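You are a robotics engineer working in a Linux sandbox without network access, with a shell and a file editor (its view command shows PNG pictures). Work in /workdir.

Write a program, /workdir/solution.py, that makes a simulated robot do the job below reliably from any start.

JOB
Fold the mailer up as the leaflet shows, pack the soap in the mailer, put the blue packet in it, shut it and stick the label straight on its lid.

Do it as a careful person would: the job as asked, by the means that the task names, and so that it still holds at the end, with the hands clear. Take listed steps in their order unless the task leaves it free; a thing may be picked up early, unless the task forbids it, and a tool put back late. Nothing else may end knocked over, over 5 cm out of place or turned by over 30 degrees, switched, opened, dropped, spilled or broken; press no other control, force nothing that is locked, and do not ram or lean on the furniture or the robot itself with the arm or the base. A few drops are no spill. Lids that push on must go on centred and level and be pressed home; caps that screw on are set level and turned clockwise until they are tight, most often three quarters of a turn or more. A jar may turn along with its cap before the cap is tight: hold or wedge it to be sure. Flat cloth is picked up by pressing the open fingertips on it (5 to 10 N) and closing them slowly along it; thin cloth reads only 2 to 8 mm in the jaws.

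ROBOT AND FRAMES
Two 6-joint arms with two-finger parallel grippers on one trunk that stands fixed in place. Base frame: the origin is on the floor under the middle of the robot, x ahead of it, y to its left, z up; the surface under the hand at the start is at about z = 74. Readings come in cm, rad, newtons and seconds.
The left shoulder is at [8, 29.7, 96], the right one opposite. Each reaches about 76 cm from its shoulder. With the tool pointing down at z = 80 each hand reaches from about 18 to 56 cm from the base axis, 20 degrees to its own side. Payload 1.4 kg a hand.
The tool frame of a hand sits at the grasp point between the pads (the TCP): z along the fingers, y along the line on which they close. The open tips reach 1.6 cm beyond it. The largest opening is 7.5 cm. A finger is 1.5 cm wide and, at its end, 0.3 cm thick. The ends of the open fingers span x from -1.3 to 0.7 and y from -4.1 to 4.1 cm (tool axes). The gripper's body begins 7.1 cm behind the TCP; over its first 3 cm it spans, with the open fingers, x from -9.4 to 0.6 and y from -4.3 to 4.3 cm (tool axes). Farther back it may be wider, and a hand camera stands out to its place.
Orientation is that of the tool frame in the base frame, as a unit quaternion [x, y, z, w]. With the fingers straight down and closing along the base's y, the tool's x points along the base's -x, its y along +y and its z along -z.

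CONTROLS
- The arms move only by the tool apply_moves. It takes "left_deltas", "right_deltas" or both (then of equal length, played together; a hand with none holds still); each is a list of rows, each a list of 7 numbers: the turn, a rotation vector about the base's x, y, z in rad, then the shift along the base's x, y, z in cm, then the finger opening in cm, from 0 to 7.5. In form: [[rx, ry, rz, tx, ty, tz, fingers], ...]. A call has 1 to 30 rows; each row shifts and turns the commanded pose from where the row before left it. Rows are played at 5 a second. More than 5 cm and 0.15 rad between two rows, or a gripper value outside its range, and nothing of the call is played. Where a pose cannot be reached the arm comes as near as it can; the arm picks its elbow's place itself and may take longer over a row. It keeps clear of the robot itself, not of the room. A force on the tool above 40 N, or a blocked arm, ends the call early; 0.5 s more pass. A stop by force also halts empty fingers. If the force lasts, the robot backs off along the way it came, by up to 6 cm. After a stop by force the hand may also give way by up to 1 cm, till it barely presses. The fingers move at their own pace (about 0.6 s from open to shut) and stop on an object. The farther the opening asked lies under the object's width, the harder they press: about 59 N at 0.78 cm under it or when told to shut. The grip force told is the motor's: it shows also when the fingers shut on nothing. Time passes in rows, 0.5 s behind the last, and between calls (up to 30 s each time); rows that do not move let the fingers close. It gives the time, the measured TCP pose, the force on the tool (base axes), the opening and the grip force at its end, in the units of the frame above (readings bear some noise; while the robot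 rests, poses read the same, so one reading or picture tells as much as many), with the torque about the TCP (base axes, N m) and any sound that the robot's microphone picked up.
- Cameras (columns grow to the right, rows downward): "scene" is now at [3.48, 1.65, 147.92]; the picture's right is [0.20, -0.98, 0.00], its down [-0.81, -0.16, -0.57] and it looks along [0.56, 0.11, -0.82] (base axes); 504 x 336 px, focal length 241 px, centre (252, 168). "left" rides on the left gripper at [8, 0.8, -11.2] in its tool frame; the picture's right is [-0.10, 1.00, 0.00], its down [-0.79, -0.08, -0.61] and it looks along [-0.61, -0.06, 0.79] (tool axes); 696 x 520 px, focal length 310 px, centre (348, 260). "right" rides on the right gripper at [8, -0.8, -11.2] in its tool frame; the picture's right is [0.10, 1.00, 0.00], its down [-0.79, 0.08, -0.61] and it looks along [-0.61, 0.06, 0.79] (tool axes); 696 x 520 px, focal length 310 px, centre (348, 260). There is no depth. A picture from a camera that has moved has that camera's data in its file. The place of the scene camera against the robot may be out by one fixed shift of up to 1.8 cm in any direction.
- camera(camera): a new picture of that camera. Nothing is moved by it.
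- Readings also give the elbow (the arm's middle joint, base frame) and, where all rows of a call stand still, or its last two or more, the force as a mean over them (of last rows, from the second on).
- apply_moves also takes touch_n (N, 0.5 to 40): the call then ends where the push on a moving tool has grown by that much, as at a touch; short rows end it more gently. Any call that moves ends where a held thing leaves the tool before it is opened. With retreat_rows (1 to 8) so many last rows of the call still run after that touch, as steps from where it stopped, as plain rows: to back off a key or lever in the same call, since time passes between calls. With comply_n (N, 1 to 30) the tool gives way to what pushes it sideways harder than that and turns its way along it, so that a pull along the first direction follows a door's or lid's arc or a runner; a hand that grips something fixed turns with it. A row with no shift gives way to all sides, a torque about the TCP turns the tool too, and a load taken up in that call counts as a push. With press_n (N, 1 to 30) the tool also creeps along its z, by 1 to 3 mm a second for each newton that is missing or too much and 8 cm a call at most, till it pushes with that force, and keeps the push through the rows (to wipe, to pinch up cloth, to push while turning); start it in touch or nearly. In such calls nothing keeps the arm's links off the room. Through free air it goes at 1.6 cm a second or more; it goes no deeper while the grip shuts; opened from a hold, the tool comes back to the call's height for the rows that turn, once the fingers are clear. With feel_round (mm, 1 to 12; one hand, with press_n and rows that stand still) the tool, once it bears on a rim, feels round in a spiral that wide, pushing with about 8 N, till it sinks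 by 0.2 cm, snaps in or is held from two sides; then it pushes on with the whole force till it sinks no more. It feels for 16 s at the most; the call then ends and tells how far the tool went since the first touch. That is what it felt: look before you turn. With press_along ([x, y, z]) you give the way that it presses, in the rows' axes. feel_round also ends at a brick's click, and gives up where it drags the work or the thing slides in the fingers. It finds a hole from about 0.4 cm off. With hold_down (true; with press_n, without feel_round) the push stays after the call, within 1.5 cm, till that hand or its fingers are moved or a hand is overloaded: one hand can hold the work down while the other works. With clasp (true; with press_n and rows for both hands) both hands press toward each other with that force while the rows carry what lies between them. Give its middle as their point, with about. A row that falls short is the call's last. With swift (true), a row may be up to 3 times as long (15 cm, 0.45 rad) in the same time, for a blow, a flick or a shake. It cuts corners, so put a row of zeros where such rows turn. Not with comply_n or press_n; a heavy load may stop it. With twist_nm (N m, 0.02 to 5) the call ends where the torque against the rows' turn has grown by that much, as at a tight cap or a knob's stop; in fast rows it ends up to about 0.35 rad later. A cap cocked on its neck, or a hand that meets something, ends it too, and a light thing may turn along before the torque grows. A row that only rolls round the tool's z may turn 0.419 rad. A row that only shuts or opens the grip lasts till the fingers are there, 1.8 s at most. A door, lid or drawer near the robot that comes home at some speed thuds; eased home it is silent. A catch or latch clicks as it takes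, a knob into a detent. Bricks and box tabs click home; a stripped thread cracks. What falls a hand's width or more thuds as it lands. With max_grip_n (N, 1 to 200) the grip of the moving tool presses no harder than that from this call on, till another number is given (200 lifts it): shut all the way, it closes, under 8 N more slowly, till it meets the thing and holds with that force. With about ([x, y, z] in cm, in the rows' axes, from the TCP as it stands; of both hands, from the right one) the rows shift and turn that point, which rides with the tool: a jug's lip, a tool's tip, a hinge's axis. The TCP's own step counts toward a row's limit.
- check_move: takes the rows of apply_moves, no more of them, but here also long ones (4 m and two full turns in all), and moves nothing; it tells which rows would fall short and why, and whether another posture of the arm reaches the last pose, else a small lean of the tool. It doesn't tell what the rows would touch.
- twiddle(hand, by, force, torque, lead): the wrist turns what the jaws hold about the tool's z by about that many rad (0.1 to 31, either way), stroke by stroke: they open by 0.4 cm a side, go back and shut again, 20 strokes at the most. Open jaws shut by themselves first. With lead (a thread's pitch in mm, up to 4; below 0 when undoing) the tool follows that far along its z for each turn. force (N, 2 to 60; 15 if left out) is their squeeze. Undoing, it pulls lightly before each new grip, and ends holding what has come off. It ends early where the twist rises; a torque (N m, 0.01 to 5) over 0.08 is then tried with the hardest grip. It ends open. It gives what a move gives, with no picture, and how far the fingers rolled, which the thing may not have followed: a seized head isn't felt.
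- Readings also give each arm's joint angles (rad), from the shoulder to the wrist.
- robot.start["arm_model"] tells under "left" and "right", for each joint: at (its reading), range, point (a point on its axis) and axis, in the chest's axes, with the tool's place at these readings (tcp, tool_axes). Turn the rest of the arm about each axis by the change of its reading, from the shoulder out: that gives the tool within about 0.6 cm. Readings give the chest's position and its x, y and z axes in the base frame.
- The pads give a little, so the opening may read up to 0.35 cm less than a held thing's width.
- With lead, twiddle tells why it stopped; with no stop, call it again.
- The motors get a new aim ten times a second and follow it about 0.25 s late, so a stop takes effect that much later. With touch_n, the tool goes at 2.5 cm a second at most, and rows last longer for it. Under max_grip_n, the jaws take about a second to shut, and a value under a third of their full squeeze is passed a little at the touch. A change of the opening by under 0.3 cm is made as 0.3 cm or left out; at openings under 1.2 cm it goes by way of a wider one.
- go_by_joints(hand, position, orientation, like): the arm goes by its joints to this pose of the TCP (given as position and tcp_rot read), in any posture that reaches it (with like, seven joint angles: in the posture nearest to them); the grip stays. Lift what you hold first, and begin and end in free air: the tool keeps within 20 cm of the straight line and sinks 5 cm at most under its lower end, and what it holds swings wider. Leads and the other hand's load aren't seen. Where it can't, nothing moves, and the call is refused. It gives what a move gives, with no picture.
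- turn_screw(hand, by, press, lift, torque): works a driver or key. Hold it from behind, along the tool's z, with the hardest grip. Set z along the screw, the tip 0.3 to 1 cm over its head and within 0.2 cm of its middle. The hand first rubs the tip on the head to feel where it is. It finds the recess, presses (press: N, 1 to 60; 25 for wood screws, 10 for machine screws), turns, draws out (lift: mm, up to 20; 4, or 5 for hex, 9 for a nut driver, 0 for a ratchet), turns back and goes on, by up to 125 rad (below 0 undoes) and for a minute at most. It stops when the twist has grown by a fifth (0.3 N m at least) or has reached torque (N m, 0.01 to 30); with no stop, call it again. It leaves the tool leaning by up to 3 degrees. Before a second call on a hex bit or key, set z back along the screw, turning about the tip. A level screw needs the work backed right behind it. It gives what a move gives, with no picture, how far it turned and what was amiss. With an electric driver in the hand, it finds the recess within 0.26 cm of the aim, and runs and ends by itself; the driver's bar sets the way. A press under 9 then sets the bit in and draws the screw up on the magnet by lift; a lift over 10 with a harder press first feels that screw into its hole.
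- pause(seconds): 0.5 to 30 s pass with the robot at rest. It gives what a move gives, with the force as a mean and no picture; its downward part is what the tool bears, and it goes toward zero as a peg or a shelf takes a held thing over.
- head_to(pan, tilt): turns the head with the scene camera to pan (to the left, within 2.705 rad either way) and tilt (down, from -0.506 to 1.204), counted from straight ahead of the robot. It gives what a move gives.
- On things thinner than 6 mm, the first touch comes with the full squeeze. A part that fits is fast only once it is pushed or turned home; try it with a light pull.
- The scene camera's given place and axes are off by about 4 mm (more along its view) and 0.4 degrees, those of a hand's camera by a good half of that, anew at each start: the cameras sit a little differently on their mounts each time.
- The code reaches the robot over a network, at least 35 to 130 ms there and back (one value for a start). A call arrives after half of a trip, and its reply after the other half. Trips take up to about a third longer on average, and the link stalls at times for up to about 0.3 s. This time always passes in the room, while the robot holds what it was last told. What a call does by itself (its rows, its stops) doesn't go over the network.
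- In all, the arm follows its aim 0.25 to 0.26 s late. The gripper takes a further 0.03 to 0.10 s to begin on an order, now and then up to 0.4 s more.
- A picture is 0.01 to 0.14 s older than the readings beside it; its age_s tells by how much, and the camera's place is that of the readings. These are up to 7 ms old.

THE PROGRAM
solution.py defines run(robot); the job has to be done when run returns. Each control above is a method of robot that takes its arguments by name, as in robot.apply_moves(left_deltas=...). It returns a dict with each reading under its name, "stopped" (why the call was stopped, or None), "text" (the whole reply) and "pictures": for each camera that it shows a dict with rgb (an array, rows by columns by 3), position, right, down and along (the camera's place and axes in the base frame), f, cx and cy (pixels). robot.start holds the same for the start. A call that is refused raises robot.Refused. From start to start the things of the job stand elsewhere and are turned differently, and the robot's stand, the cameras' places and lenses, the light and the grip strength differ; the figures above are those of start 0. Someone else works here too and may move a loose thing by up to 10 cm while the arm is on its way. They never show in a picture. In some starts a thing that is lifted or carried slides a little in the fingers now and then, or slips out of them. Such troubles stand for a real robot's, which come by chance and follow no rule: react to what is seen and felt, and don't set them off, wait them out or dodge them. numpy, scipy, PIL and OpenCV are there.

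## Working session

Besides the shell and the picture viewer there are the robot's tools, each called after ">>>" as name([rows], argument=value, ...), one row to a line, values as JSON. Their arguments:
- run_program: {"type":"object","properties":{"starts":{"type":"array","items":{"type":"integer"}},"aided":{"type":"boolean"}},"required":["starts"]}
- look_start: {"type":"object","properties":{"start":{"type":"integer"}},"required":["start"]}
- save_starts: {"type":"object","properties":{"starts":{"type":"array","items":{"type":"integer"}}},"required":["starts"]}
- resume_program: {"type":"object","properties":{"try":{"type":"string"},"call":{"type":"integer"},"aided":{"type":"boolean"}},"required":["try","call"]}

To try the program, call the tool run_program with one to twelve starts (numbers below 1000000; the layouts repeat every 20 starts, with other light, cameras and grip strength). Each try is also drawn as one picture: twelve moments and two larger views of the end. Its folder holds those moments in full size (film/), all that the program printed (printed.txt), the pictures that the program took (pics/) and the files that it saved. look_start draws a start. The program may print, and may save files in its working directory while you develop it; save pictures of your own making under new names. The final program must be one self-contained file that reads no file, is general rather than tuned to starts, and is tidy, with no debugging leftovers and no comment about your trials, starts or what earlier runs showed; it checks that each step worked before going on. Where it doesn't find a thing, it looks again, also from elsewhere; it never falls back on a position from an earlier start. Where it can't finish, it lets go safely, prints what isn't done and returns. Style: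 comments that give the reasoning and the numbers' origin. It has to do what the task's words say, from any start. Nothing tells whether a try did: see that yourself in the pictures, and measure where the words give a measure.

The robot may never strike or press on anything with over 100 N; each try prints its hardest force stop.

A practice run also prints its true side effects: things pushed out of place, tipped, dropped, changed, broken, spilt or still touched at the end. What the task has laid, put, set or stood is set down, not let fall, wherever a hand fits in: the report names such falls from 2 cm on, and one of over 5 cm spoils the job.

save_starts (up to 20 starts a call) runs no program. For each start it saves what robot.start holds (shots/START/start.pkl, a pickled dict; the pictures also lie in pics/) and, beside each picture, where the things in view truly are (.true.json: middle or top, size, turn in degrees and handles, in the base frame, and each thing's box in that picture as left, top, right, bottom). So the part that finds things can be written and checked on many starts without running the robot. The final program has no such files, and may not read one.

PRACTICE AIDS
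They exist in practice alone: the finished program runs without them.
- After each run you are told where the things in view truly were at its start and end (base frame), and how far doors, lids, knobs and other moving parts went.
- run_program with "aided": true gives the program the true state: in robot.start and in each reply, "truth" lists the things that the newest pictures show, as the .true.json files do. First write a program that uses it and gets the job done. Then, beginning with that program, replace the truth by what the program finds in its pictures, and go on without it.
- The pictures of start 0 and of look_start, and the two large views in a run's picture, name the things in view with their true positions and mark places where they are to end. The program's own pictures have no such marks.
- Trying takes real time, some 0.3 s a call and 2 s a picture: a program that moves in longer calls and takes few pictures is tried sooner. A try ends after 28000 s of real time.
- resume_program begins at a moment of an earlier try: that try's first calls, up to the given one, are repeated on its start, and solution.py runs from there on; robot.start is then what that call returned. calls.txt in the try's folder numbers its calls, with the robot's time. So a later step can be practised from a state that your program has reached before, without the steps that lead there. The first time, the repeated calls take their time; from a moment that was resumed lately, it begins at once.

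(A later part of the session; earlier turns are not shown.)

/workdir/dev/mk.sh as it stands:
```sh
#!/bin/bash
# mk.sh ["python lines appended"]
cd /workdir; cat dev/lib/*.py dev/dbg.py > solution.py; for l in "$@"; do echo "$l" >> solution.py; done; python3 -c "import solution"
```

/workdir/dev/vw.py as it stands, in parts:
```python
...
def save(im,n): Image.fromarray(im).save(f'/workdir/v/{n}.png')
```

View /workdir/runs/095_start224/film.png

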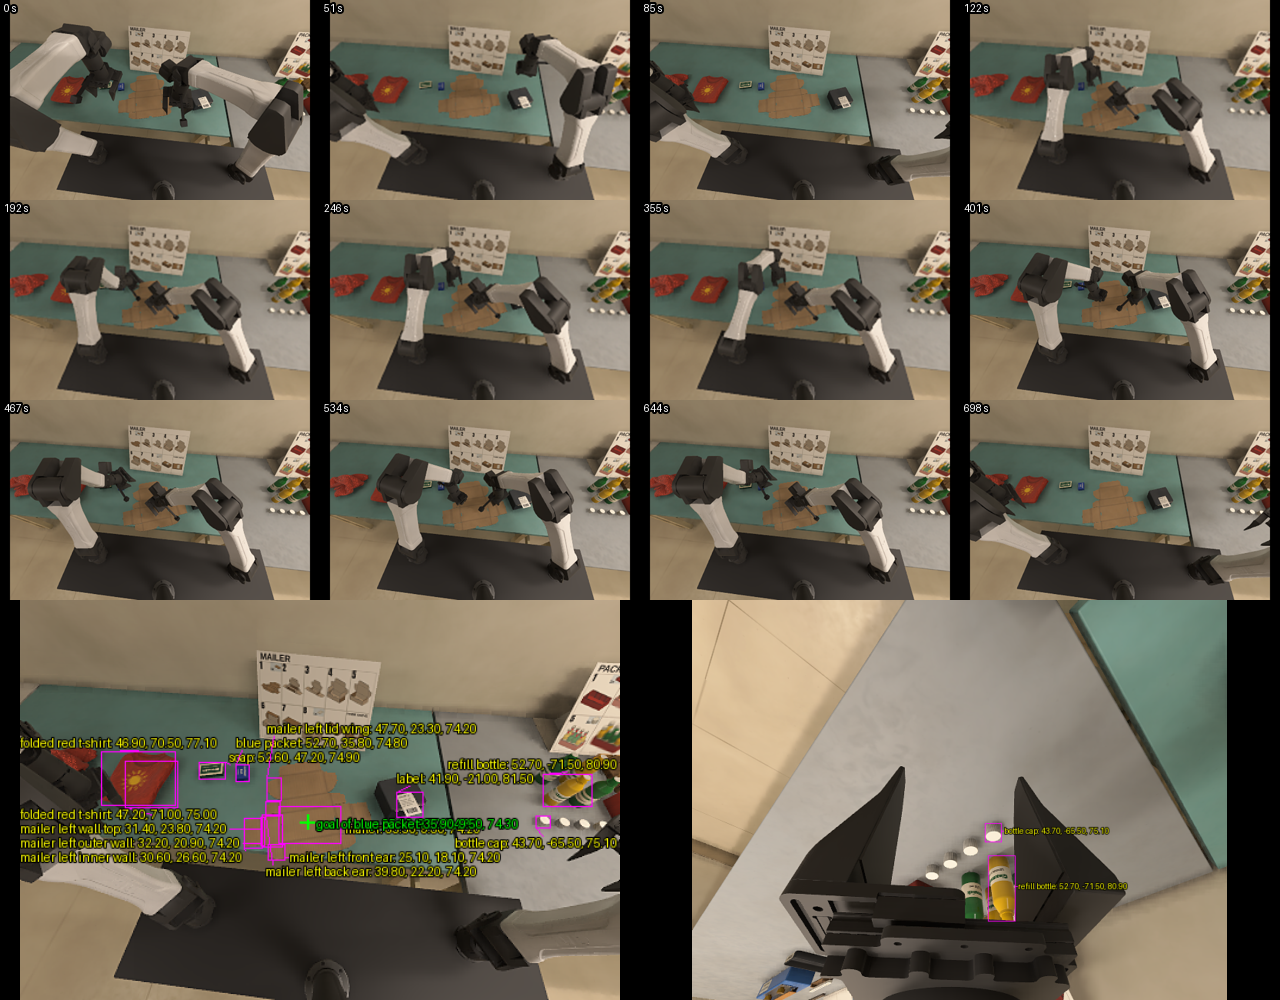

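```bash
cd /workdir; python3 - <<'E'
from PIL import Image
d='runs/095_start215/pics/'
n=['362_scene','364_left','366_left','370_left','375_scene','383_left']
W=Image.new('RGB',(1392,1040))
for k,f in enumerate(n):
    im=Image.open(d+f+'.png').convert('RGB'); im.thumbnail((464,520)); W.paste(im,(464*(k%3),350*(k//3)))
W.crop((0,0,1392,700)).save('v/a.png')
E
sed -n 1,66p dev/lib/d_things.py; cat runs/095_start215/pics/383_left.json
```

```text
# --------------------------------------------------------------------------- the other things
# Sizes as measured in top views.

SIZES = {"soap": (8.3, 5.0, 1.9), "packet": (6.0, 4.2, 1.7), "feeder": (12.0, 11.8, 7.5)}
LABEL = (5.0, 7.5)
FEEDER_FROM_LABEL = shift(y=4.56)       # the label's barcode end juts out 2.4 cm over the feeder


def rim_pattern(size, step, within, without, hollow=False):
    """+1 on a strip inside a rectangle's edge, and -1 on a strip outside it; if hollow, on one inside too."""
    grid = stencil(np.hypot(*size[:2]) / 2 + 1.5 * without, step)
    core, inner, edge, outer = (grid.draw(rectangle(size, grow - step / 2))
                                for grow in (-within - 0.5 * hollow, -within, 0, without))
    return 2 * edge - 2 * inner + core - outer


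def find_rectangle(top_view, size, grid, yaws, hollow=False):
    """Match a rectangle to the votes that top_view(grid) gives: roughly first, then finely."""
    _, (x, y, yaw) = match(top_view(grid), grid, rim_pattern(size, grid.step, 0.7, 1.2, hollow), yaws)
    grid = Grid((x, y), (7.5, 7.5), 0.07)
    pattern = rim_pattern(size, grid.step, 0.65 if hollow else 0.45, 0.6, hollow)
    score, place = match(top_view(grid), grid, pattern, yaw + np.arange(-7, 7.1, 0.5))
    return score, on_table(*place)


def find_goods(view, name, grid=TABLE_MAP, base=0.0, feeder=None):
    """The pose of the soap or the packet, lying at the given height over the table, or None.

    Given the feeder, the white label on it is not taken for the soap.
    """
    top = TABLE + base + SIZES[name][2]
    span = 2 * int(1.5 * view.f / (view.camera[2, 3] - top)) + 1        # 3 cm, in pixels
    pale = view.pale if feeder is None else view.pale & ~view.within(feeder.corners())

    def soap(grid):
        # Its cream border, 0.65 cm wide, is brighter than the green panel and than what it lies on.
        light = view.top_view(view.light, grid, top)
        ridge = 10 * (light - cv2.GaussianBlur(light, (0, 0), 0.5 / grid.step))
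        return np.clip(ridge, -1, view.top_view(pale, grid, top))

    def packet(grid, mask=view.blue):
        mask = cv2.morphologyEx(mask.astype(np.uint8), cv2.MORPH_CLOSE, np.ones((span, span)))
        # Its sides are blue too, or dark in the shade; only its footprint is covered at both heights.
        return 2 * np.minimum(view.top_view(mask, grid, top), view.top_view(mask | view.dark, grid, TABLE + base)) - 1

    def glaring_packet(grid):
        # Glare on it is pale, so pale counts where blue is next to it.
        return packet(grid, view.blue | pale & (cv2.blur(view.blue.astype(np.float32), (span, span)) > 0.04))

    score, place = max((find_rectangle(votes, SIZES[name], grid, range(0, 180, 6), name == "soap")
                        for votes in ([soap] if name == "soap" else [packet, glaring_packet])), key=lambda fit: fit[0])
    return shift(z=base) @ place if score > 0.45 else None


def find_feeder(view):
    """The feeder's rough pose: a dark square with the white label on its edge."""
    grid = stencil(13, TABLE_MAP.step)
    label, top = grid.draw(rectangle(LABEL, -0.3)), grid.draw(at(FEEDER_FROM_LABEL, rectangle(SIZES["feeder"], -0.3)))
    found = []
    for limit in (-0.5, -0.2, 0.15):        # between black and white, in deep shade and in full light
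        shades = (view.pale | view.dark) * np.sign(view.light - limit)
        votes = view.top_view(shades, TABLE_MAP, TABLE + SIZES["feeder"][2])
        found.append(match(votes, TABLE_MAP, label - top * (1 - label), range(-180, 180, 6)))
    score, place = max(found)
    return on_table(*place) @ FEEDER_FROM_LABEL if score > 0.78 else None

{"position": [27.84, 30.99, 91.99], "right": [-0.9933, 0.0783, 0.0851], "down": [0.1156, 0.6712, 0.7322], "along": [0.0001, 0.7371, -0.6757], "f": 310.5, "cx": 348.0, "cy": 260.0, "age_s": 0.078}
```

View /workdir/v/a.png

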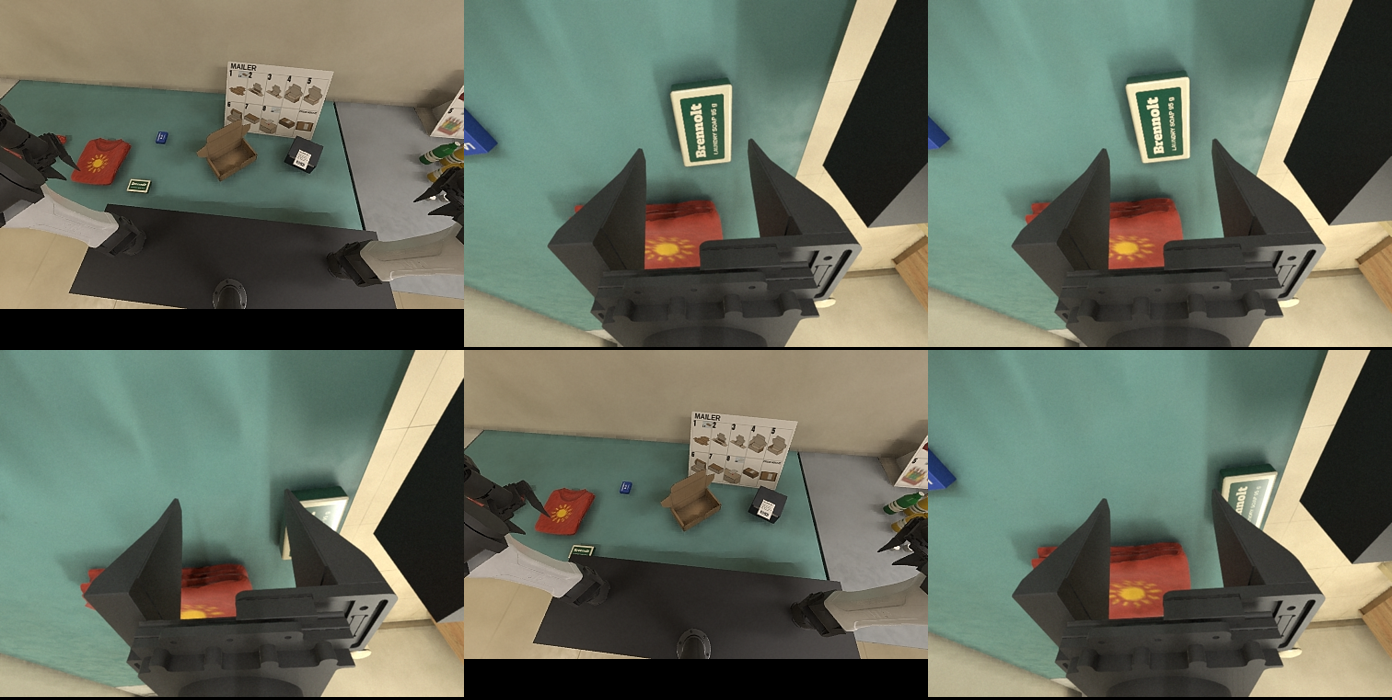

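```bash
cd /workdir; dev/mk.sh; cat dev/vv.py; sed -n 1,110p dev/lib/c_vision.py; cat dev/lib/d_room.py
```

```text
import sys;sys.path.insert(0,'/workdir')
from solution import *
import glob
from PIL import Image
def rd(start,run=None): return sorted(glob.glob(f'/workdir/runs/{run:03d}_start{start}' if run else f'/workdir/runs/*_start{start}'))[-1]
def lv(start,n,run=None): return lf(glob.glob(f'{rd(start,run)}/view_{n:03d}_*')[0])
def lf(f):
    d=pickle.load(open(f,'rb'))
    if 'png' in d: d['rgb']=cv2.imdecode(d['png'],1)
    v=View(d,d['camera'],(d['ms']['x'],d['ms']['y'],74) if d.get('ms') else (40,0,74)); v.truth=truth(dict(truth=d['truth'] or [])); v.things={t['name']:t for t in d['truth'] or []}; v.file=f; v.where=d.get('where')
    v.m=Mailer(0,0,0).changed(d['ms']) if d.get('ms') else None
    if d.get('table') is not None: v.keep_to(d['table'])
    return v
def sv(im,n='a'): Image.fromarray(np.clip(im,0,255).astype(np.uint8)).save(f'/workdir/v/{n}.png')
def drawn(v,m=None,size=440,half=24,masks=False):
    im=v.rgb.copy(); m=m or v.m
    if masks: im=0.5*im+127*np.dstack([v.card|v.pale,v.table|v.pale,v.blue|v.pale])
    if 'scene' in v.file and m is not None and half:
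        c=v.pixels(m.frame[:3,3]+[3,0,4]); r=half*v.f/np.linalg.norm(v.camera[:3,3]-m.frame[:3,3]); k=size/2/r; o=np.array([size/2,size*3/8])-k*c
    else: k=size/im.shape[1]; o=np.zeros(2)
    im=cv2.warpAffine(im,np.array([[k,0,o[0]],[0,k,o[1]]]),(size,size*3//4),flags=cv2.INTER_CUBIC).clip(0,255).astype(np.uint8)
    v.to=lambda p:(16*(k*v.pixels(p)+o)).clip(-3e4,3e4).astype(np.int32)
    return im
def lines(v,im,m,col=(0,255,255)):
    for name,T in m.placements().items(): cv2.polylines(im,[v.to(at(T,facing(PANELS[name][2],T,v.camera)))],True,col,1,cv2.LINE_AA,4)
    return im
def tile(ims,cols=3,n='a'):
    ims=list(ims)+[0*ims[0]]*(-len(ims)%cols if len(ims)>cols else 0); sv(np.vstack([np.hstack(ims[k:k+cols]) for k in range(0,len(ims),cols)]),n)
if __name__=='__main__':
    # vv.py START[:RUN] n n ... [m] [l] [sSIZE] [cCOLS]
    s,*r=map(int,sys.argv[1].split(':')); ims=[]; A=sys.argv[2:]; opt=lambda c,d:next((int(a[1:]) for a in A if a[0]==c),d)
    for n in [int(a) for a in A if a.isdigit()]:
        v=lv(s,n,*r); im=drawn(v,size=opt('s',440),half=opt('h',24),masks='m' in A)
        if 'l' in A: lines(v,im,v.m)
        if 'scene' not in v.file: im=np.ascontiguousarray(im[::-1,::-1])
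        cv2.putText(im,str(n),(2,14),0,.5,(255,255,0),1); ims.append(im)
    tile(ims,opt('c',3))
# --------------------------------------------------------------------------- seeing

class Grid:
    """Square cells on a level plane; x runs along the columns and y along the rows."""

    def __init__(self, middle, half, step):
        self.step = step
        self.origin = np.asarray(middle[:2], float) - half
        self.xy = np.dstack(np.meshgrid(*(np.arange(0, 2 * h, step) for h in half))) + self.origin

    def cells(self, points):
        return ((np.asarray(points)[..., :2] - self.origin) / self.step).astype(np.float32)

    def draw(self, *outlines):
        image = np.zeros(self.xy.shape[:2], np.float32)
        for outline in outlines:
            cv2.fillPoly(image, [np.round(16 * self.cells(outline)).astype(np.int32)], 1.0, shift=4)
        return image


TABLE_MAP = Grid((45, 5), (45, 75), 0.4)


class View:
    """A picture, the pose of the camera that took it, and its pixels sorted by colour."""

    def __init__(self, picture, camera, subject):
        self.rgb = np.asarray(picture["rgb"], np.float32)
        self.camera = camera
        self.f = picture["f"]
        self.pixel = np.linalg.norm(camera[:3, 3] - subject) / self.f       # its size at the subject
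        self.centre = np.array([picture["cx"], picture["cy"]]) - 0.5
        soft = cv2.GaussianBlur(self.rgb, (0, 0), 0.7)
        self.warmth = soft[..., 0] - soft[..., 2]
        # Colours are log ratios to green, which takes out shade, counted from those of the teal
        # table top, which takes out the camera's cast. As (red, blue), card then reads about
        # (0.49, -0.26), greys (0.3, 0), the soap's cream (0.33, -0.1) and the packet (0, 0.7).
        red, green, blue = np.moveaxis(np.log(soft + 3), 2, 0)
        red, blue = red - green, blue - green
        teal = (red < -0.15) & (np.abs(blue + 0.09) < 0.2) & (soft[..., 1] > 35)
        zero = [np.median(c[teal]) for c in (red, green, blue)] if teal.mean() > 0.02 else (-0.28, 4.7, -0.09)
        red, self.light, blue = red - zero[0], green - zero[1], blue - zero[2]
        self.table = (red < 0.14) & (np.abs(blue) < 0.2) & (soft[..., 1] > 14)
        self.card = (0.88 * red - 0.47 * blue > 0.44) & (blue < -0.12) & (red < 0.95)
        self.blue = (blue > 0.3) & (soft[..., 2] > 35)
        plain = ~(self.table | self.card | self.blue) & (red < 0.7)
        self.dark = plain & (self.light < -0.25)
        self.pale = plain & ~self.dark

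    @cached_property
    def votes(self):
        """+1 on card and -1 on the table, but nothing on the blurred pixels at their borders."""
        card, table = (cv2.erode(mask.astype(np.float32), np.ones((3, 3))) for mask in (self.card, self.table))
        return card - table

    def pixels(self, points, camera=None):
        p = at(inv(self.camera if camera is None else camera), points)
        return p[..., :2] / np.maximum(p[..., 2:], 0.1) * self.f + self.centre

    def on_level(self, pixels, z):
        """Where the rays through these pixels meet the level plane at height z."""
        flat = (np.asarray(pixels, float) - self.centre) / self.f
        rays = np.concatenate([flat, np.ones_like(flat[..., :1])], -1) @ self.camera[:3, :3].T
        return self.camera[:3, 3] + rays * (z - self.camera[2, 3]) / np.minimum(rays[..., 2:], -1e-3)

    def top_view(self, image, grid, z):
        """An image of this view, laid onto the grid at height z."""
        uv = self.pixels(np.dstack([grid.xy, np.full(grid.xy.shape[:2], z)])).astype(np.float32)
        return cv2.remap(image.astype(np.float32), uv[..., 0], uv[..., 1], cv2.INTER_LINEAR)

    def within(self, points):
        """The pixels within the points' convex hull."""
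        hull = cv2.convexHull(self.pixels(points).clip(-9e3, 9e3).astype(np.int32))
        return cv2.fillConvexPoly(np.zeros(self.card.shape, np.uint8), hull, 1) > 0

    def keep_to(self, outline):
        """Take no notice of what is not over the table: the room's floor has the colour of card."""
        pixels = np.dstack(np.indices(self.card.shape)[::-1])
        top, high = (cv2.remap(TABLE_MAP.draw(outline), TABLE_MAP.cells(self.on_level(pixels, TABLE + z)),
                               None, cv2.INTER_NEAREST) > 0 for z in (0, 8))
        self.card &= top
        for mask in (self.blue, self.dark, self.pale):
            mask &= top | high

    def cover(self, mailer):
        """The pixels that the mailer would cover if nothing stood before it."""
        cover = np.zeros(self.card.shape, np.uint8)
        for name, T in mailer.placements().items():
            corners = self.pixels(at(T, facing(PANELS[name][2], T, self.camera)))
            cv2.fillPoly(cover, [np.round(16 * corners.clip(-2e3, 2e3)).astype(np.int32)], 1, shift=4)
        return cover


def facing(points, placement, camera):
    """A panel's points, on its face toward the camera: the cut edges are dark and don't show."""
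    above = (camera[:3, 3] - placement[:3, 3]) @ placement[:3, 2] > 0
    return np.c_[points[:, :2], np.full(len(points), CARD * above)]


def sample(image, pixels):
    return map_coordinates(image.astype(np.float32), [pixels[..., 1], pixels[..., 0]], order=1, cval=np.nan)


def rectangle(size, grow=0.0):
    return np.array([[1, 1, 0], [-1, 1, 0], [-1, -1, 0], [1, -1, 0]]) * (np.array([*size[:2], 0]) / 2 + grow)


def match(votes, grid, pattern, yaws):
    """Where a square pattern of +1 and -1, turned about its middle, agrees best with the votes.

# --------------------------------------------------------------------------- keeping clear

HEEL, TOE = -0.85, 0.7      # a fingertip's corners along the tool's x; the toe is on the camera's side


def _hand_balls():
    """Balls (x, y, z, radius, finger) that fill the shut hand, in the tool's frame."""
    balls = []
    for h in (0.2, 0.7, 1.3, 2.0, 2.8, 3.7, 4.7, 5.9, 7.2):        # height over the fingertips
        r = (0.27 + 0.28 * h) / 2
        back = np.interp(h, [0, 1, 3, 5, 8.7], [HEEL, -1.2, -3.0, -5.5, -9.4])
        for x in np.linspace(back + r, TOE - r, int((TOE - back) / (r + 0.35)) + 1):
            balls += [(x, side * r, TIP - h, r, side) for side in (1, -1)]
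    balls += [(x, y, -8.6, 1.7, 0) for x in np.linspace(-8, -0.8, 4) for y in np.linspace(-2.9, 2.9, 4)]
    balls += [(-4.4, 0, z, 3.5, 0) for z in (-11.5, -14, -16.6)]                      # motor
    balls += [(x, 0, -13, 1.1, 0) for x in (0, 2, 4, 6)] + [(8.6, 0, -12.2, 2.3, 0)]    # camera
    return np.array(balls)


HAND_BALLS = _hand_balls()
LINK_RADII = [3.5] * 2 + [4.3] * 8      # the wrist's motor, which juts out, and the forearm
# How much of the usual 2 cm margin each ball is let off, as the fingers taper toward the work.
TOUCHING = np.r_[np.clip(2.2 - 0.25 * (TIP - HAND_BALLS[:, 2]), 0, 2), np.zeros(len(LINK_RADII))]


def arm_balls(arm, T, gap):
    """Balls (x, y, z, radius) that fill the hand and the forearm with the tool at T."""
    hand = HAND_BALLS[:, :3] + np.outer(HAND_BALLS[:, 4], [0, gap / 2, 0])
    _, elbow, wrist, knuckle, _ = arm.frames(arm.joints(T))
    links = at(knuckle, [(-7, 0, 0), (-4, 0, 0), (0, 0, -arm.WRIST / 2)]), np.linspace(wrist[:3, 3], elbow[:3, 3], 7)
    return np.c_[np.vstack([at(T, hand), *links]), np.r_[HAND_BALLS[:, 3], LINK_RADII]]


def _panel_sides():
    """For each panel, the lines (normal, offset) round its convex hull."""
    sides = {}
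    for name, (_, _, outline) in PANELS.items():
        hull = cv2.convexHull(outline.astype(np.float32))[:, 0]
        normals = unit((np.roll(hull, -1, 0) - hull)[:, ::-1] * [1, -1])
        sides[name] = normals, (normals * hull).sum(1)
    return sides


PANEL_SIDES = _panel_sides()


def panel_gaps(mailer, balls):
    """name -> each ball's distance from that panel."""
    gaps = {}
    for name, T in mailer.placements().items():
        p = at(inv(T), balls[..., :3])
        normals, offsets = PANEL_SIDES[name]
        beside = np.maximum((p[..., :2] @ normals.T - offsets).max(-1), 0)
        gaps[name] = np.hypot(beside, np.maximum(np.abs(p[..., 2] - CARD / 2) - CARD / 2, 0)) - balls[..., 3]
    return gaps


class Block:
    """A box given by the pose of the middle of its underside, and its size."""

    def __init__(self, frame, size):
        self.frame, self.size = frame, np.array(size, float)

    def corners(self):
        foot = rectangle(self.size)
        return at(self.frame, np.vstack([foot, foot + self.size[2] * UP]))

    def gaps(self, balls):
        p = at(inv(self.frame), balls[..., :3]) - [0, 0, self.size[2] / 2]
        beyond = np.abs(p) - self.size / 2
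        return np.linalg.norm(np.maximum(beyond, 0), axis=-1) + np.minimum(beyond.max(-1), 0) - balls[..., 3]


TRUNK = Block(shift(6, 0, 83.3), (20, 80, 6))       # the plate that carries the arms


def ball_gaps(balls, others):
    return (cdist(balls[:, :3], others[:, :3]) - others[:, 3]).min(1) - balls[:, 3]
```

```bash
cd /workdir; ls runs/095_start215 runs/095_start215/film; sed -n 325,352p runs/095_start215/calls.txt; echo; awk 'NR>60 && NR<140' runs/095_start224/calls.txt | tr '\n' ';'; ls runs/095_start224/pics | grep png | tr '\n' ' '
```

```text
runs/095_start215:
calls.txt
film
film.png
pics
printed.txt
solution.py

runs/095_start215/film:
00_0s.png
01_79s.png
02_135s.png
03_268s.png
04_350s.png
05_423s.png
06_494s.png
07_561s.png
08_595s.png
09_606s.png
10_627s.png
11_667s.png
325 590.7 s apply_moves
326 595.2 s apply_moves
327 595.2 s camera
328 595.4 s camera
329 595.5 s camera
330 598.4 s apply_moves
331 598.5 s camera
332 599.5 s apply_moves
333 599.6 s camera
334 600.7 s apply_moves
335 601.4 s apply_moves
336 602.2 s apply_moves
337 602.2 s camera
338 604.8 s apply_moves
339 605.6 s apply_moves
340 605.6 s camera
341 605.8 s camera
342 605.9 s camera
343 609.4 s apply_moves
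344 610.1 s apply_moves
345 611.3 s apply_moves
346 615.5 s apply_moves
347 616.4 s apply_moves
348 623.3 s apply_moves
349 624.0 s apply_moves
350 624.1 s camera
351 626.7 s apply_moves
352 626.7 s camera

61 124.1 s apply_moves;62 125.1 s apply_moves;63 126.1 s apply_moves;64 127.2 s apply_moves;65 127.3 s camera;66 127.4 s camera;67 129.0 s apply_moves;68 129.8 s apply_moves;69 131.8 s apply_moves;70 133.2 s apply_moves;71 134.6 s apply_moves;72 135.8 s apply_moves;73 137.1 s apply_moves;74 138.1 s apply_moves;75 139.2 s apply_moves;76 140.2 s apply_moves;77 143.6 s apply_moves;78 146.7 s apply_moves;79 147.6 s apply_moves;80 154.0 s apply_moves;81 157.2 s pause;82 161.4 s apply_moves;83 161.5 s camera;84 161.7 s camera;85 165.8 s apply_moves;86 166.7 s apply_moves;87 167.5 s apply_moves;88 169.4 s apply_moves;89 170.9 s apply_moves;90 172.3 s apply_moves;91 173.6 s apply_moves;92 174.8 s apply_moves;93 175.8 s apply_moves;94 176.8 s apply_moves;95 177.9 s apply_moves;96 178.9 s apply_moves;97 179.9 s apply_moves;98 181.0 s apply_moves;99 184.4 s apply_moves;100 185.8 s apply_moves;101 192.4 s apply_moves;102 196.4 s apply_moves;103 199.6 s pause;104 203.8 s apply_moves;105 203.9 s camera;106 204.1 s camera;107 205.6 s apply_moves;108 209.3 s apply_moves;109 214.9 s apply_moves;110 215.1 s camera;111 222.3 s apply_moves;112 227.8 s apply_moves;113 227.9 s camera;114 228.0 s camera;115 229.2 s apply_moves;116 232.8 s apply_moves;117 233.9 s apply_moves;118 234.0 s camera;119 234.1 s camera;120 241.2 s apply_moves;121 242.2 s apply_moves;122 246.4 s apply_moves;123 247.6 s apply_moves;124 248.8 s apply_moves;125 250.1 s apply_moves;126 251.3 s apply_moves;127 252.3 s apply_moves;128 253.4 s apply_moves;129 254.4 s apply_moves;130 255.4 s apply_moves;131 256.5 s apply_moves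;132 256.6 s camera;133 256.7 s camera;134 258.3 s apply_moves;135 259.2 s apply_moves;136 260.9 s apply_moves;137 262.5 s apply_moves;138 263.9 s apply_moves;139 265.1 s apply_moves;000_left.png 000_right.png 000_scene.png 004_scene.png 008_left.png 011_left.png 013_left.png 016_left.png 018_left.png 021_left.png 023_left.png 029_right.png 032_right.png 034_right.png 037_right.png 039_right.png 042_right.png 044_right.png 047_scene.png 048_scene.png 049_scene.png 050_scene.png 051_scene.png 052_scene.png 053_scene.png 054_scene.png 055_scene.png 060_scene.png 061_left.png 062_right.png 067_scene.png 068_left.png 069_right.png 081_scene.png 082_right.png 102_scene.png 103_right.png 128_scene.png 129_right.png 134_scene.png 138_scene.png 139_left.png 143_scene.png 144_left.png 158_scene.png 159_right.png 178_scene.png 200_scene.png 219_scene.png 223_scene.png 226_scene.png 227_left.png 231_scene.png 232_left.png 243_scene.png 244_right.png 266_scene.png 267_right.png 288_scene.png 292_scene.png 296_scene.png 297_left.png 301_scene.png 302_left.png 315_scene.png 316_right.png 334_scene.png 354_scene.png 355_right.png 376_scene.png 
```

```bash
cd /workdir; dev/mk.sh "UNTIL=8" "TRIES=2"; cat dev/lg dev/rs
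```

```text
#!/usr/bin/env python3
"""lg START [steps a-b] [width] [run]: log of the last run on that start"""
import sys,glob,re
a=sys.argv[1:]; d=sorted(glob.glob(f'/workdir/runs/{int(a[3]):03d}_start{a[0]}' if len(a)>3 else f'/workdir/runs/*_start{a[0]}'))[-1]
r=[int(x) for x in (a[1].rstrip('f') if len(a)>1 else '0-99').split('-')]; w=int(a[2]) if len(a)>2 else 170; k=-1; seen=set()
for l in open(d+'/log.txt'):
    if l.startswith('STEP'):
        k=int(l.split()[1])
        if k in seen and len(a)>1 and a[1].endswith('f'): k=-1
        seen.add(k)
    l=l.rstrip()
    if r[0]<=k<=r[-1] and not re.fullmatch(r'\d+ \S+ \w*( [LR])* \|',l): print(l[:w])
#!/usr/bin/env python3
"""rs RUN:START:K ... ["py line" ...]: build for resuming; prints try and call"""
import sys,re,pickle,subprocess
fs=[];ls=[]
for a in sys.argv[1:]:
    if re.fullmatch(r'\d+:\d+:\w+',a):
        r,s,k=a.split(':'); f=f'/workdir/runs/{int(r):03d}_start{s}/keep_{k}.pkl'; fs.append(f); print(f'{int(r):03d}_start{s}',pickle.load(open(f,'rb'))['n'])
    else: ls.append(a)
subprocess.run(['/workdir/dev/mk.sh',f'RESUME={fs}',*ls])
```

>>> run_program(starts=[215,224], aided=true)

```text
start 215: the program ran to its end; ended at 637 s after 346 calls; force stops 0; side effects: none; picture: runs/096_start215/film.png
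truly, at the start (base frame, cm): mailer middle [32.3, -1.2, 74.1], turned -81.0 degrees; soap middle [47.5, 18.2, 74.9], turned -152.0 degrees; mailer inside top [32.7, -1.1, 74.3], turned -81.0 degrees; blue packet middle [36.8, 23.0, 74.8], turned 12.0 degrees; label middle [42.2, -24.4, 81.5], turned -114.0 degrees; mailer right outer wall middle [34.2, -13.0, 74.1], turned to -0.0 degrees (shut 90.0, open 0.0); mailer right front ear middle [26.6, -13.5, 74.1], turned to -0.0 degrees (shut 90.0, open 0.0); mailer right wall top middle [34.7, -15.9, 74.1], turned to -0.0 degrees (shut 90.0, open 0.0); mailer right inner wall middle [35.2, -18.8, 74.1], turned to 0.0 degrees (shut 90.0, open 0.0); mailer right back ear middle [41.7, -11.0, 74.1], turned to 0.0 degrees (shut 90.0, open 0.0); mailer front wall middle [24.6, -2.4, 74.1], turned to 0.0 degrees (shut 90.0, open 0.0); mailer left wall top middle [29.8, 13.6, 74.1], turned to -0.0 degrees (shut 90.0, open 0.0); mailer left outer wall middle [30.3, 10.7, 74.1], turned to -0.0 degrees (shut 90.0, open 0.0); mailer left inner wall middle [29.3, 16.5, 74.1], turned to -0.0 degrees (shut 90.0, open 0.0); mailer left back ear middle [38.0, 11.2, 74.1], turned to 0.0 degrees (shut 90.0, open 0.0); mailer back wall middle [40.0, 0.1, 74.1], turned to -0.0 degrees (shut 90.0, open 0.0)
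truly, at the end (base frame, cm): mailer middle [42.4, 4.4, 74.1], turned -50.0 degrees; soap middle [41.0, 6.3, 75.2], turned 131.0 degrees; mailer inside top [42.7, 4.6, 74.3], turned -50.0 degrees; label middle [42.2, -24.4, 81.5], turned -114.0 degrees; mailer lid middle [46.3, 7.7, 84.4], turned to 1.0 degrees (shut 90.0, open 0.0); mailer left wall top middle [36.5, 11.3, 79.5], turned to 80.0 degrees (shut 90.0, open 0.0); mailer front wall middle [38.4, 1.0, 76.8], turned to 89.4 degrees (shut 90.0, open 0.0); mailer left inner wall middle [36.8, 11.0, 77.0], turned to 99.1 degrees (shut 90.0, open 0.0); mailer left front ear middle [34.3, 9.4, 76.7], turned to 89.4 degrees (shut 90.0, open 0.0); mailer left lid wing middle [39.8, 15.5, 84.5], turned to 0.0 degrees (shut 90.0, open 0.0); mailer left outer wall middle [36.3, 11.5, 76.8], turned to 89.5 degrees (shut 90.0, open 0.0); mailer tuck flap middle [46.3, 7.7, 91.7], turned to -0.6 degrees (shut 90.0, open 0.0); mailer back wall middle [46.3, 7.7, 76.8], turned to 89.3 degrees (shut 90.0, open 0.0); mailer right wall top middle [48.2, -2.5, 79.5], turned to 80.6 degrees (shut 90.0, open 0.0); mailer right inner wall middle [48.0, -2.2, 77.0], turned to 98.5 degrees (shut 90.0, open 0.0); mailer right front ear middle [46.0, -4.4, 76.7], turned to 89.4 degrees (shut 90.0, open 0.0)
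truly, parts that move: mailer right outer wall turns from 90 (shut) to 0 (open) degrees: -0 at the start, -0 to 90.5 on the way, 89.5 at the end; mailer right front ear turns from 90 (shut) to 0 (open) degrees: -0 at the start, -11 to 142.3 on the way, 89.4 at the end; mailer right wall top turns from 90 (shut) to 0 (open) degrees: -0 at the start, -0.3 to 97.6 on the way, 80.6 at the end; mailer right inner wall turns from 90 (shut) to 0 (open) degrees: 0 at the start, 0 to 106.1 on the way, 98.5 at the end; mailer right back ear turns from 90 (shut) to 0 (open) degrees: 0 at the start, -8.2 to 138.6 on the way, 89.4 at the end; mailer front wall turns from 90 (shut) to 0 (open) degrees: 0 at the start, 0 to 141.7 on the way, 89.4 at the end; mailer left wall top turns from 90 (shut) to 0 (open) degrees: -0 at the start, -0 to 99.3 on the way, 80 at the end; mailer left outer wall turns from 90 (shut) to 0 (open) degrees: -0 at the start, -0 to 90.5 on the way, 89.5 at the end

start 224: the program ran to its end; ended at 445 s after 213 calls; force stops 2, the hardest at 40 N; side effects: none; picture: runs/096_start224/film.png
truly, at the start (base frame, cm): mailer middle [41.8, 13.7, 74.1], turned -76.0 degrees; soap middle [52.6, 47.2, 74.9], turned 104.0 degrees; mailer inside top [42.2, 13.8, 74.3], turned -76.0 degrees; blue packet middle [52.7, 35.8, 74.8], turned -166.0 degrees; label middle [41.9, -21.0, 81.5], turned -69.0 degrees; mailer right front ear middle [37.0, 1.0, 74.1], turned to -0.0 degrees (shut 90.0, open 0.0); mailer front wall middle [34.2, 11.9, 74.1], turned to 0.0 degrees (shut 90.0, open 0.0); mailer right outer wall middle [44.6, 2.1, 74.1], turned to -0.0 degrees (shut 90.0, open 0.0); mailer right wall top middle [45.3,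 -0.8, 74.1], turned to -0.0 degrees (shut 90.0, open 0.0); mailer right inner wall middle [46.0, -3.6, 74.1], turned to 0.0 degrees (shut 90.0, open 0.0); mailer left front ear middle [31.7, 22.9, 74.1], turned to -0.0 degrees (shut 90.0, open 0.0); mailer left inner wall middle [37.6, 31.1, 74.1], turned to -0.0 degrees (shut 90.0, open 0.0); mailer left wall top middle [38.3, 28.3, 74.1], turned to -0.0 degrees (shut 90.0, open 0.0); mailer left outer wall middle [39.0, 25.4, 74.1], turned to -0.0 degrees (shut 90.0, open 0.0); label feeder middle [46.1, -19.3, 77.7], turned -69.0 degrees; mailer right back ear middle [51.9, 4.6, 74.1], turned to 0.0 degrees (shut 90.0, open 0.0)
truly, at the end (base frame, cm): mailer middle [35.6, 9.4, 74.2], turned -76.0 degrees; soap middle [52.6, 47.2, 74.9], turned 104.0 degrees; mailer inside top [36.0, 9.5, 74.3], turned -76.0 degrees; blue packet middle [52.7, 35.8, 74.8], turned -166.0 degrees; label middle [41.9, -21.0, 81.5], turned -69.0 degrees; bottle cap middle [43.7, -65.5, 75.1], turned 90.0 degrees; mailer left inner wall middle [31.2, 26.7, 74.2], turned to -0.0 degrees (shut 90.0, open 0.0); folded red t-shirt middle [46.9, 70.5, 77.1], turned -89.0 degrees; mailer left wall top middle [31.9, 23.9, 74.2], turned to -0.0 degrees (shut 90.0, open 0.0); folded red t-shirt middle [47.2, 71.0, 75.0], turned -91.0 degrees; mailer left outer wall middle [32.7, 21.0, 74.2], turned to 0.0 degrees (shut 90.0, open 0.0); mailer left front ear middle [25.4, 18.4, 74.2], turned to 0.0 degrees (shut 90.0, open 0.0); mailer left back ear middle [40.3, 22.1, 74.2], turned to 0.0 degrees (shut 90.0, open 0.0); refill bottle middle [52.7, -71.5, 80.9], turned 4.0 degrees; mailer left lid wing middle [48.2, 22.9, 74.2], turned to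 0.0 degrees (shut 90.0, open 0.0)
truly, parts that move: mailer right front ear turns from 90 (shut) to 0 (open) degrees: -0 at the start, -0 to -0 on the way, 0 at the end; mailer front wall turns from 90 (shut) to 0 (open) degrees: 0 at the start, 0 to 0.1 on the way, 0.1 at the end; mailer right outer wall turns from 90 (shut) to 0 (open) degrees: -0 at the start, -0 to 0.3 on the way, 0.2 at the end; mailer right wall top turns from 90 (shut) to 0 (open) degrees: -0 at the start, -0 to 0.1 on the way, 0.1 at the end; mailer right inner wall turns from 90 (shut) to 0 (open) degrees: 0 at the start, 0 to 0 on the way, -0 at the end; mailer left front ear turns from 90 (shut) to 0 (open) degrees: -0 at the start, -0 to -0 on the way, 0 at the end; mailer left inner wall turns from 90 (shut) to 0 (open) degrees: -0 at the start, -0 to -0 on the way, -0 at the end; mailer left wall top turns from 90 (shut) to 0 (open) degrees: -0 at the start, -0 to -0 on the way, -0 at the end
```

```bash
cd /workdir; dev/lg 224 0-2 200 | sed -n 1,200p | cut -c1-190 | awk 'NR<=4 || NR>20' | head -120
```

```text
STEP 0 finding the things call 0 t=0 real=0
5 calibrate:5 follow L R | x=41.8 y=13.7 yaw=-76 soap=52.6,47.2,74.9,104,0 packet=52.7,35.8,74.8,-166,0 label=41.9,-21,81.5,-69,0
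60 calibrate:10 follow R | feeder=46.1,-19.3,77.7,-69,0
   FIND feeder  38s 0 [ 47.  -18.1 -66. ] |
130 hold:11 press R F-1,-2,5 |
131 hold:11 press R e-0.1,-0.1,0.4 F-2,-2,8 |
132 hold:11 press R e-0.1,-0.1,0.6 F-1,-2,8 |
133 hold:11 press R e-0.1,-0.1,0.6 F-2,-4,11 |
   SEE lift_lid:9 66s,67r x=35.6(+0.5) y=10.0(+0.8) yaw=-68(+0.2) mis=0.001 0s |
141 scoop_lid:7 press R e0.0,-0.0,0.4 F-1,-1,6 |
142 scoop_lid:7 press R e-0.0,-0.1,0.6 F-5,-5,15 |
143 scoop_lid:7 press R e-0.1,-0.1,0.8 F-5,-6,20 |
144 scoop_lid:7 press R e-0.0,-0.1,1.0 F-5,-6,22 |
145 scoop_lid:7 press R e-0.1,-0.1,1.1 F-6,-8,25 |
146 scoop_lid:7 press R e-0.1,-0.1,1.2 F-6,-6,30 |
150 scoop_lid:10 follow L e-0.8,1.4,-0.1 F-2,6,3 |
153 scoop_lid:10 follow L | yaw=-70
   SEE scoop_lid:14 84s x=36.2(+0.7) y=10.0(+0.6) yaw=-69(+0.7) back=0(+0) mis=0.001 0s |
182 scoop_lid:7 press R F-1,-3,8 |
184 scoop_lid:7 press R e-0.1,-0.0,0.6 F-2,-4,14 |
185 scoop_lid:7 press R e-0.0,-0.1,0.8 F-4,-4,18 |
186 scoop_lid:7 press R e-0.0,-0.1,1.0 F-5,-6,21 |
187 scoop_lid:7 press R e-0.0,-0.1,1.1 F-4,-6,23 |
188 scoop_lid:7 press R e-0.1,-0.1,1.2 F-5,-6,26 |
189 scoop_lid:7 press R e-0.1,-0.1,1.3 F-6,-7,28 |
190 scoop_lid:7 press R e-0.2,-0.1,1.3 F-7,-8,29 |
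194 scoop_lid:10 follow L e-0.7,1.5,-0.0 F-2,5,3 |
197 scoop_lid:10 follow L e-0.3,1.2,-0.5 | x=35.7
204 scoop_lid:10 follow L | y=9.8 yaw=-72
   SEE scoop_lid:14 105s x=36.6(+0.7) y=10.3(+0.5) yaw=-71(+0.7) back=-0(-0) mis=0.000 0s |
226 scoop_lid:7 press R F-2,-2,7 |
227 scoop_lid:7 press R e-0.0,-0.1,0.6 F-3,-4,14 |
228 scoop_lid:7 press R e-0.0,-0.1,0.8 F-4,-4,20 |
229 scoop_lid:7 press R e-0.1,-0.0,0.9 F-6,-8,23 |
230 scoop_lid:7 press R e-0.1,-0.1,1.1 F-6,-7,26 |
231 scoop_lid:7 press R e-0.1,-0.1,1.1 F-7,-9,29 |
234 scoop_lid:10 follow L e-0.6,1.5,-0.1 F-2,6,4 |
238 scoop_lid:10 follow L e-0.2,1.2,-0.4 | x=36.2
244 scoop_lid:10 follow L | y=10.1 yaw=-75
   SEE scoop_lid:14 123s x=37.1(+0.7) y=10.7(+0.6) yaw=-74(+0.6) back=1(+1) mis=0.000 0s |
!! TROUBLE 2 the lid did not come up ['fold_front', 'lift_lid'] x=36.2 y=10.1 yaw=-75.0
STEP 2 folding the front wall call 126 t=267 real=277
   SEE see_walls:2 127s x=37.2(+0.8) y=10.7(+0.5) yaw=-74(+0.9) front=-1 back=0 rock=0(+0) mis=0.000 0s |
   SEE drag:20 130s,131l x=37.1(+0.7) y=10.9(+0.7) yaw=-74(+0.9) mis=0.000 0s |
282 drag:21 follow L R e-0.1,0.1,0.4 |
286 drag:22 follow L e2.0,0.0,-0.4 F4,0,5 R e0.8,1.0,-0.6 F1,2,8 | x=34.6 y=8.8 yaw=-68
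287 drag:24 follow L e-0.0,-0.2,-0.8 R e-0.2,0.1,-1.0 |
   SEE drag:25 135s,136l x=35.1(+0.6) y=9.4(+0.6) yaw=-67(+0.7) floor=0 front=-1 back=0(+0) lid=0 tuck=0 fe+=0(+0) be+=0(+0) wing+=0 side+=0(+0) rim+=0(-0) inner+=0(+0) fe-=0 be-=0(+0) wing-
304 hold:11 press R F-2,-1,5 |
305 hold:11 press R e0.1,-0.1,0.4 F-2,-2,8 |
306 hold:11 press R e-0.0,-0.0,0.5 F-1,-2,12 |
   SEE lift_lid:9 146s,147r x=35.0(+0.5) y=9.4(+0.6) yaw=-67(+0.1) mis=0.000 0s |
310 scoop_lid:4 settle L F4,-0,0 |
315 scoop_lid:7 press R F-0,-1,7 |
316 scoop_lid:7 press R e0.0,-0.1,0.6 F-4,-3,13 |
318 scoop_lid:7 press R e-0.0,-0.1,0.8 F-5,-5,18 |
319 scoop_lid:7 press R e-0.1,-0.1,1.0 F-6,-7,24 |
320 scoop_lid:7 press R e-0.1,-0.1,1.1 F-4,-5,26 |
321 scoop_lid:7 press R e-0.1,-0.1,1.1 F-7,-9,28 |
322 scoop_lid:7 press R e-0.1,-0.2,1.2 F-6,-7,29 |
325 scoop_lid:10 follow L e-0.8,1.5,-0.1 F-2,6,5 |
   SEE scoop_lid:14 167s x=35.6(+0.7) y=9.6(+0.6) yaw=-69(+0.7) back=1(+0) mis=0.000 0s |
358 scoop_lid:7 press R F-1,-2,8 |
359 scoop_lid:7 press R e-0.0,-0.1,0.6 F-3,-4,14 |
360 scoop_lid:7 press R e-0.1,-0.1,0.8 F-5,-6,19 |
361 scoop_lid:7 press R e-0.1,-0.1,1.0 F-5,-6,23 |
362 scoop_lid:7 press R e-0.1,-0.1,1.0 F-6,-6,27 |
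363 scoop_lid:7 press R e-0.2,-0.1,1.1 F-6,-8,28 |
364 scoop_lid:7 press R e-0.1,-0.2,1.2 F-8,-9,30 |
   TEXT stopped in row 14 (right hand): the force on the tool passed its limit at 40 N (the readings are from after the stop); the commanded pose is now the measured one
367 scoop_lid:10 follow L F3,-1,4 | yaw=-70
372 scoop_lid:10 follow L | x=35.1 yaw=-72
   SEE scoop_lid:14 187s,188r x=35.7(+0.6) y=9.7(+0.6) yaw=-71(+0.4) back=-1(-1) mis=0.000 0s |
402 scoop_lid:7 press R F-2,-1,5 |
404 scoop_lid:7 press R e-0.1,-0.0,0.6 F-4,-5,14 |
405 scoop_lid:7 press R e-0.1,-0.1,0.8 F-3,-6,17 |
406 scoop_lid:7 press R e-0.1,-0.1,1.0 F-5,-5,22 |
407 scoop_lid:7 press R e-0.1,-0.1,1.1 F-6,-6,24 |
408 scoop_lid:7 press R e-0.1,-0.1,1.2 F-6,-9,28 |
409 scoop_lid:7 press R e-0.1,-0.1,1.3 F-7,-8,28 |
410 scoop_lid:7 press R e-0.1,-0.1,1.3 F-7,-8,30 |
414 scoop_lid:10 follow L e-0.5,1.4,-0.2 | y=9.3
   TEXT stopped in row 7 (right hand): the force on the tool passed its limit
422 scoop_lid:10 follow L | x=35.6 yaw=-76
   SEE scoop_lid:14 209s,210r x=36.2(+0.6) y=10.0(+0.6) yaw=-75(+0.7) back=-1(-1) mis=0.000 0s |
435 lift_lid:15 lift_off R e-0.0,-0.2,-0.5 |
!! TROUBLE 2 the lid did not come up ['fold_front', 'lift_lid'] x=35.6 y=9.3 yaw=-75.9
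GAVE UP
```

```bash
cd /workdir; dev/lg 215 8-8 200; dev/lg 215 0-1 200 | grep -a "BLOCKS\|FIND\|SITES"
```

```text
STEP 8 packing the soap call 322 t=603 real=822
   SEE pack:2 323s x=42.1(+0.1) y=4.0(-0.2) yaw=-51(-0.0) lid=0 mis=0.018 0s |
   FIND goods soap 324s 0 None |
   FIND goods soap 325s 0 [26.7 41.6 90. ] |
   FIND goods soap 327l 0 [26.1 42.2 90. ] |
   FIND goods soap 329l 0 [25.9 42.3 90. ] |
   FIND goods soap 331l 0 [25.9 42.1 90. ] |
614 pick_up:25 follow L g5.21 |
616 pick_up:30 go L g5.21 | soap=26.7,41.3,78.4,-90,0
626 lay_in:4 travel L g5.21 | soap=39.4,5.2,83.1,129,2
   SEE lay_in:6 337s,338l x=42.0(-0.0) y=4.0(-0.3) yaw=-51(+0.3) lid=-0(-3) mis=0.001 0s |
628 lay_in:7 travel L g5.21 |
629 set_down:3 settle L g5.21 | soap=40.6,6,80.8,130,1
632 set_down:5 feel L g5.24 | soap=40.7,6.2,75.2,130,0
633 set_down:5 feel L g5.24 |
634 set_down:9 follow L | x=42.4
   FIND goods soap 346l 0 [ 40.9   6.1 130. ] |
DONE x=42.4 y=4.3 yaw=-51.2 back=88 be+=90 be-=90 front=88 fe+=90 fe-=90 inner+=100 inner-=100 lid=3 rim+=80 rim-=80 side+=90 side-=90
UNTIL call 346
END 636.5 real 860
   FIND feeder  38s 0 [  46.6  -26.3 -114. ] |
   FIND goods soap 39s 0 [47.5 18.  28. ] |
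   FIND goods packet 40s 0 [37.  22.7 12.5] |
SITES lift=34,7,-60 walls=32,7,-95 ears-=39,6,-90 ears+=39,20,-90 side+=35,14,-78 side-=39,4,-90 pack=42,4,-52 flaps=39,4,-90 wing=39,4,-90 shut=40,6,-90
BLOCKS feeder=47,-26,-114/12x12x8 soap=48,18,28/8x5x2 packet=37,23,12/6x4x2 thing 1=72,-7,-94/33x28x30 thing 2=17,48,-90/3x2x6 thing 3=37,63,-92/22x24x6 thing 4=31,78,-82/3x4x6
   FIND goods soap 42s 0 [47.5 18.  28. ] |
   FIND goods soap 44l 0 [47.1 18.3 28. ] |
   FIND goods soap 46l 0 [47.2 18.4 28. ] |
   FIND goods soap 50l 0 [47.  18.1 27.5] |
   FIND goods soap 60s 0 [26.7 41.6 90. ] |
   FIND goods packet 61s 0 [37.  22.7 12. ] |
   FIND goods packet 63l 0 [36.7 23.3 11. ] |
   FIND goods packet 65l 0 [36.8 23.3 11.5] |
   FIND goods packet 69l 0 [36.6 23.3 11. ] |
   FIND goods packet 80s 0 [51.4 38.   0. ] |
```

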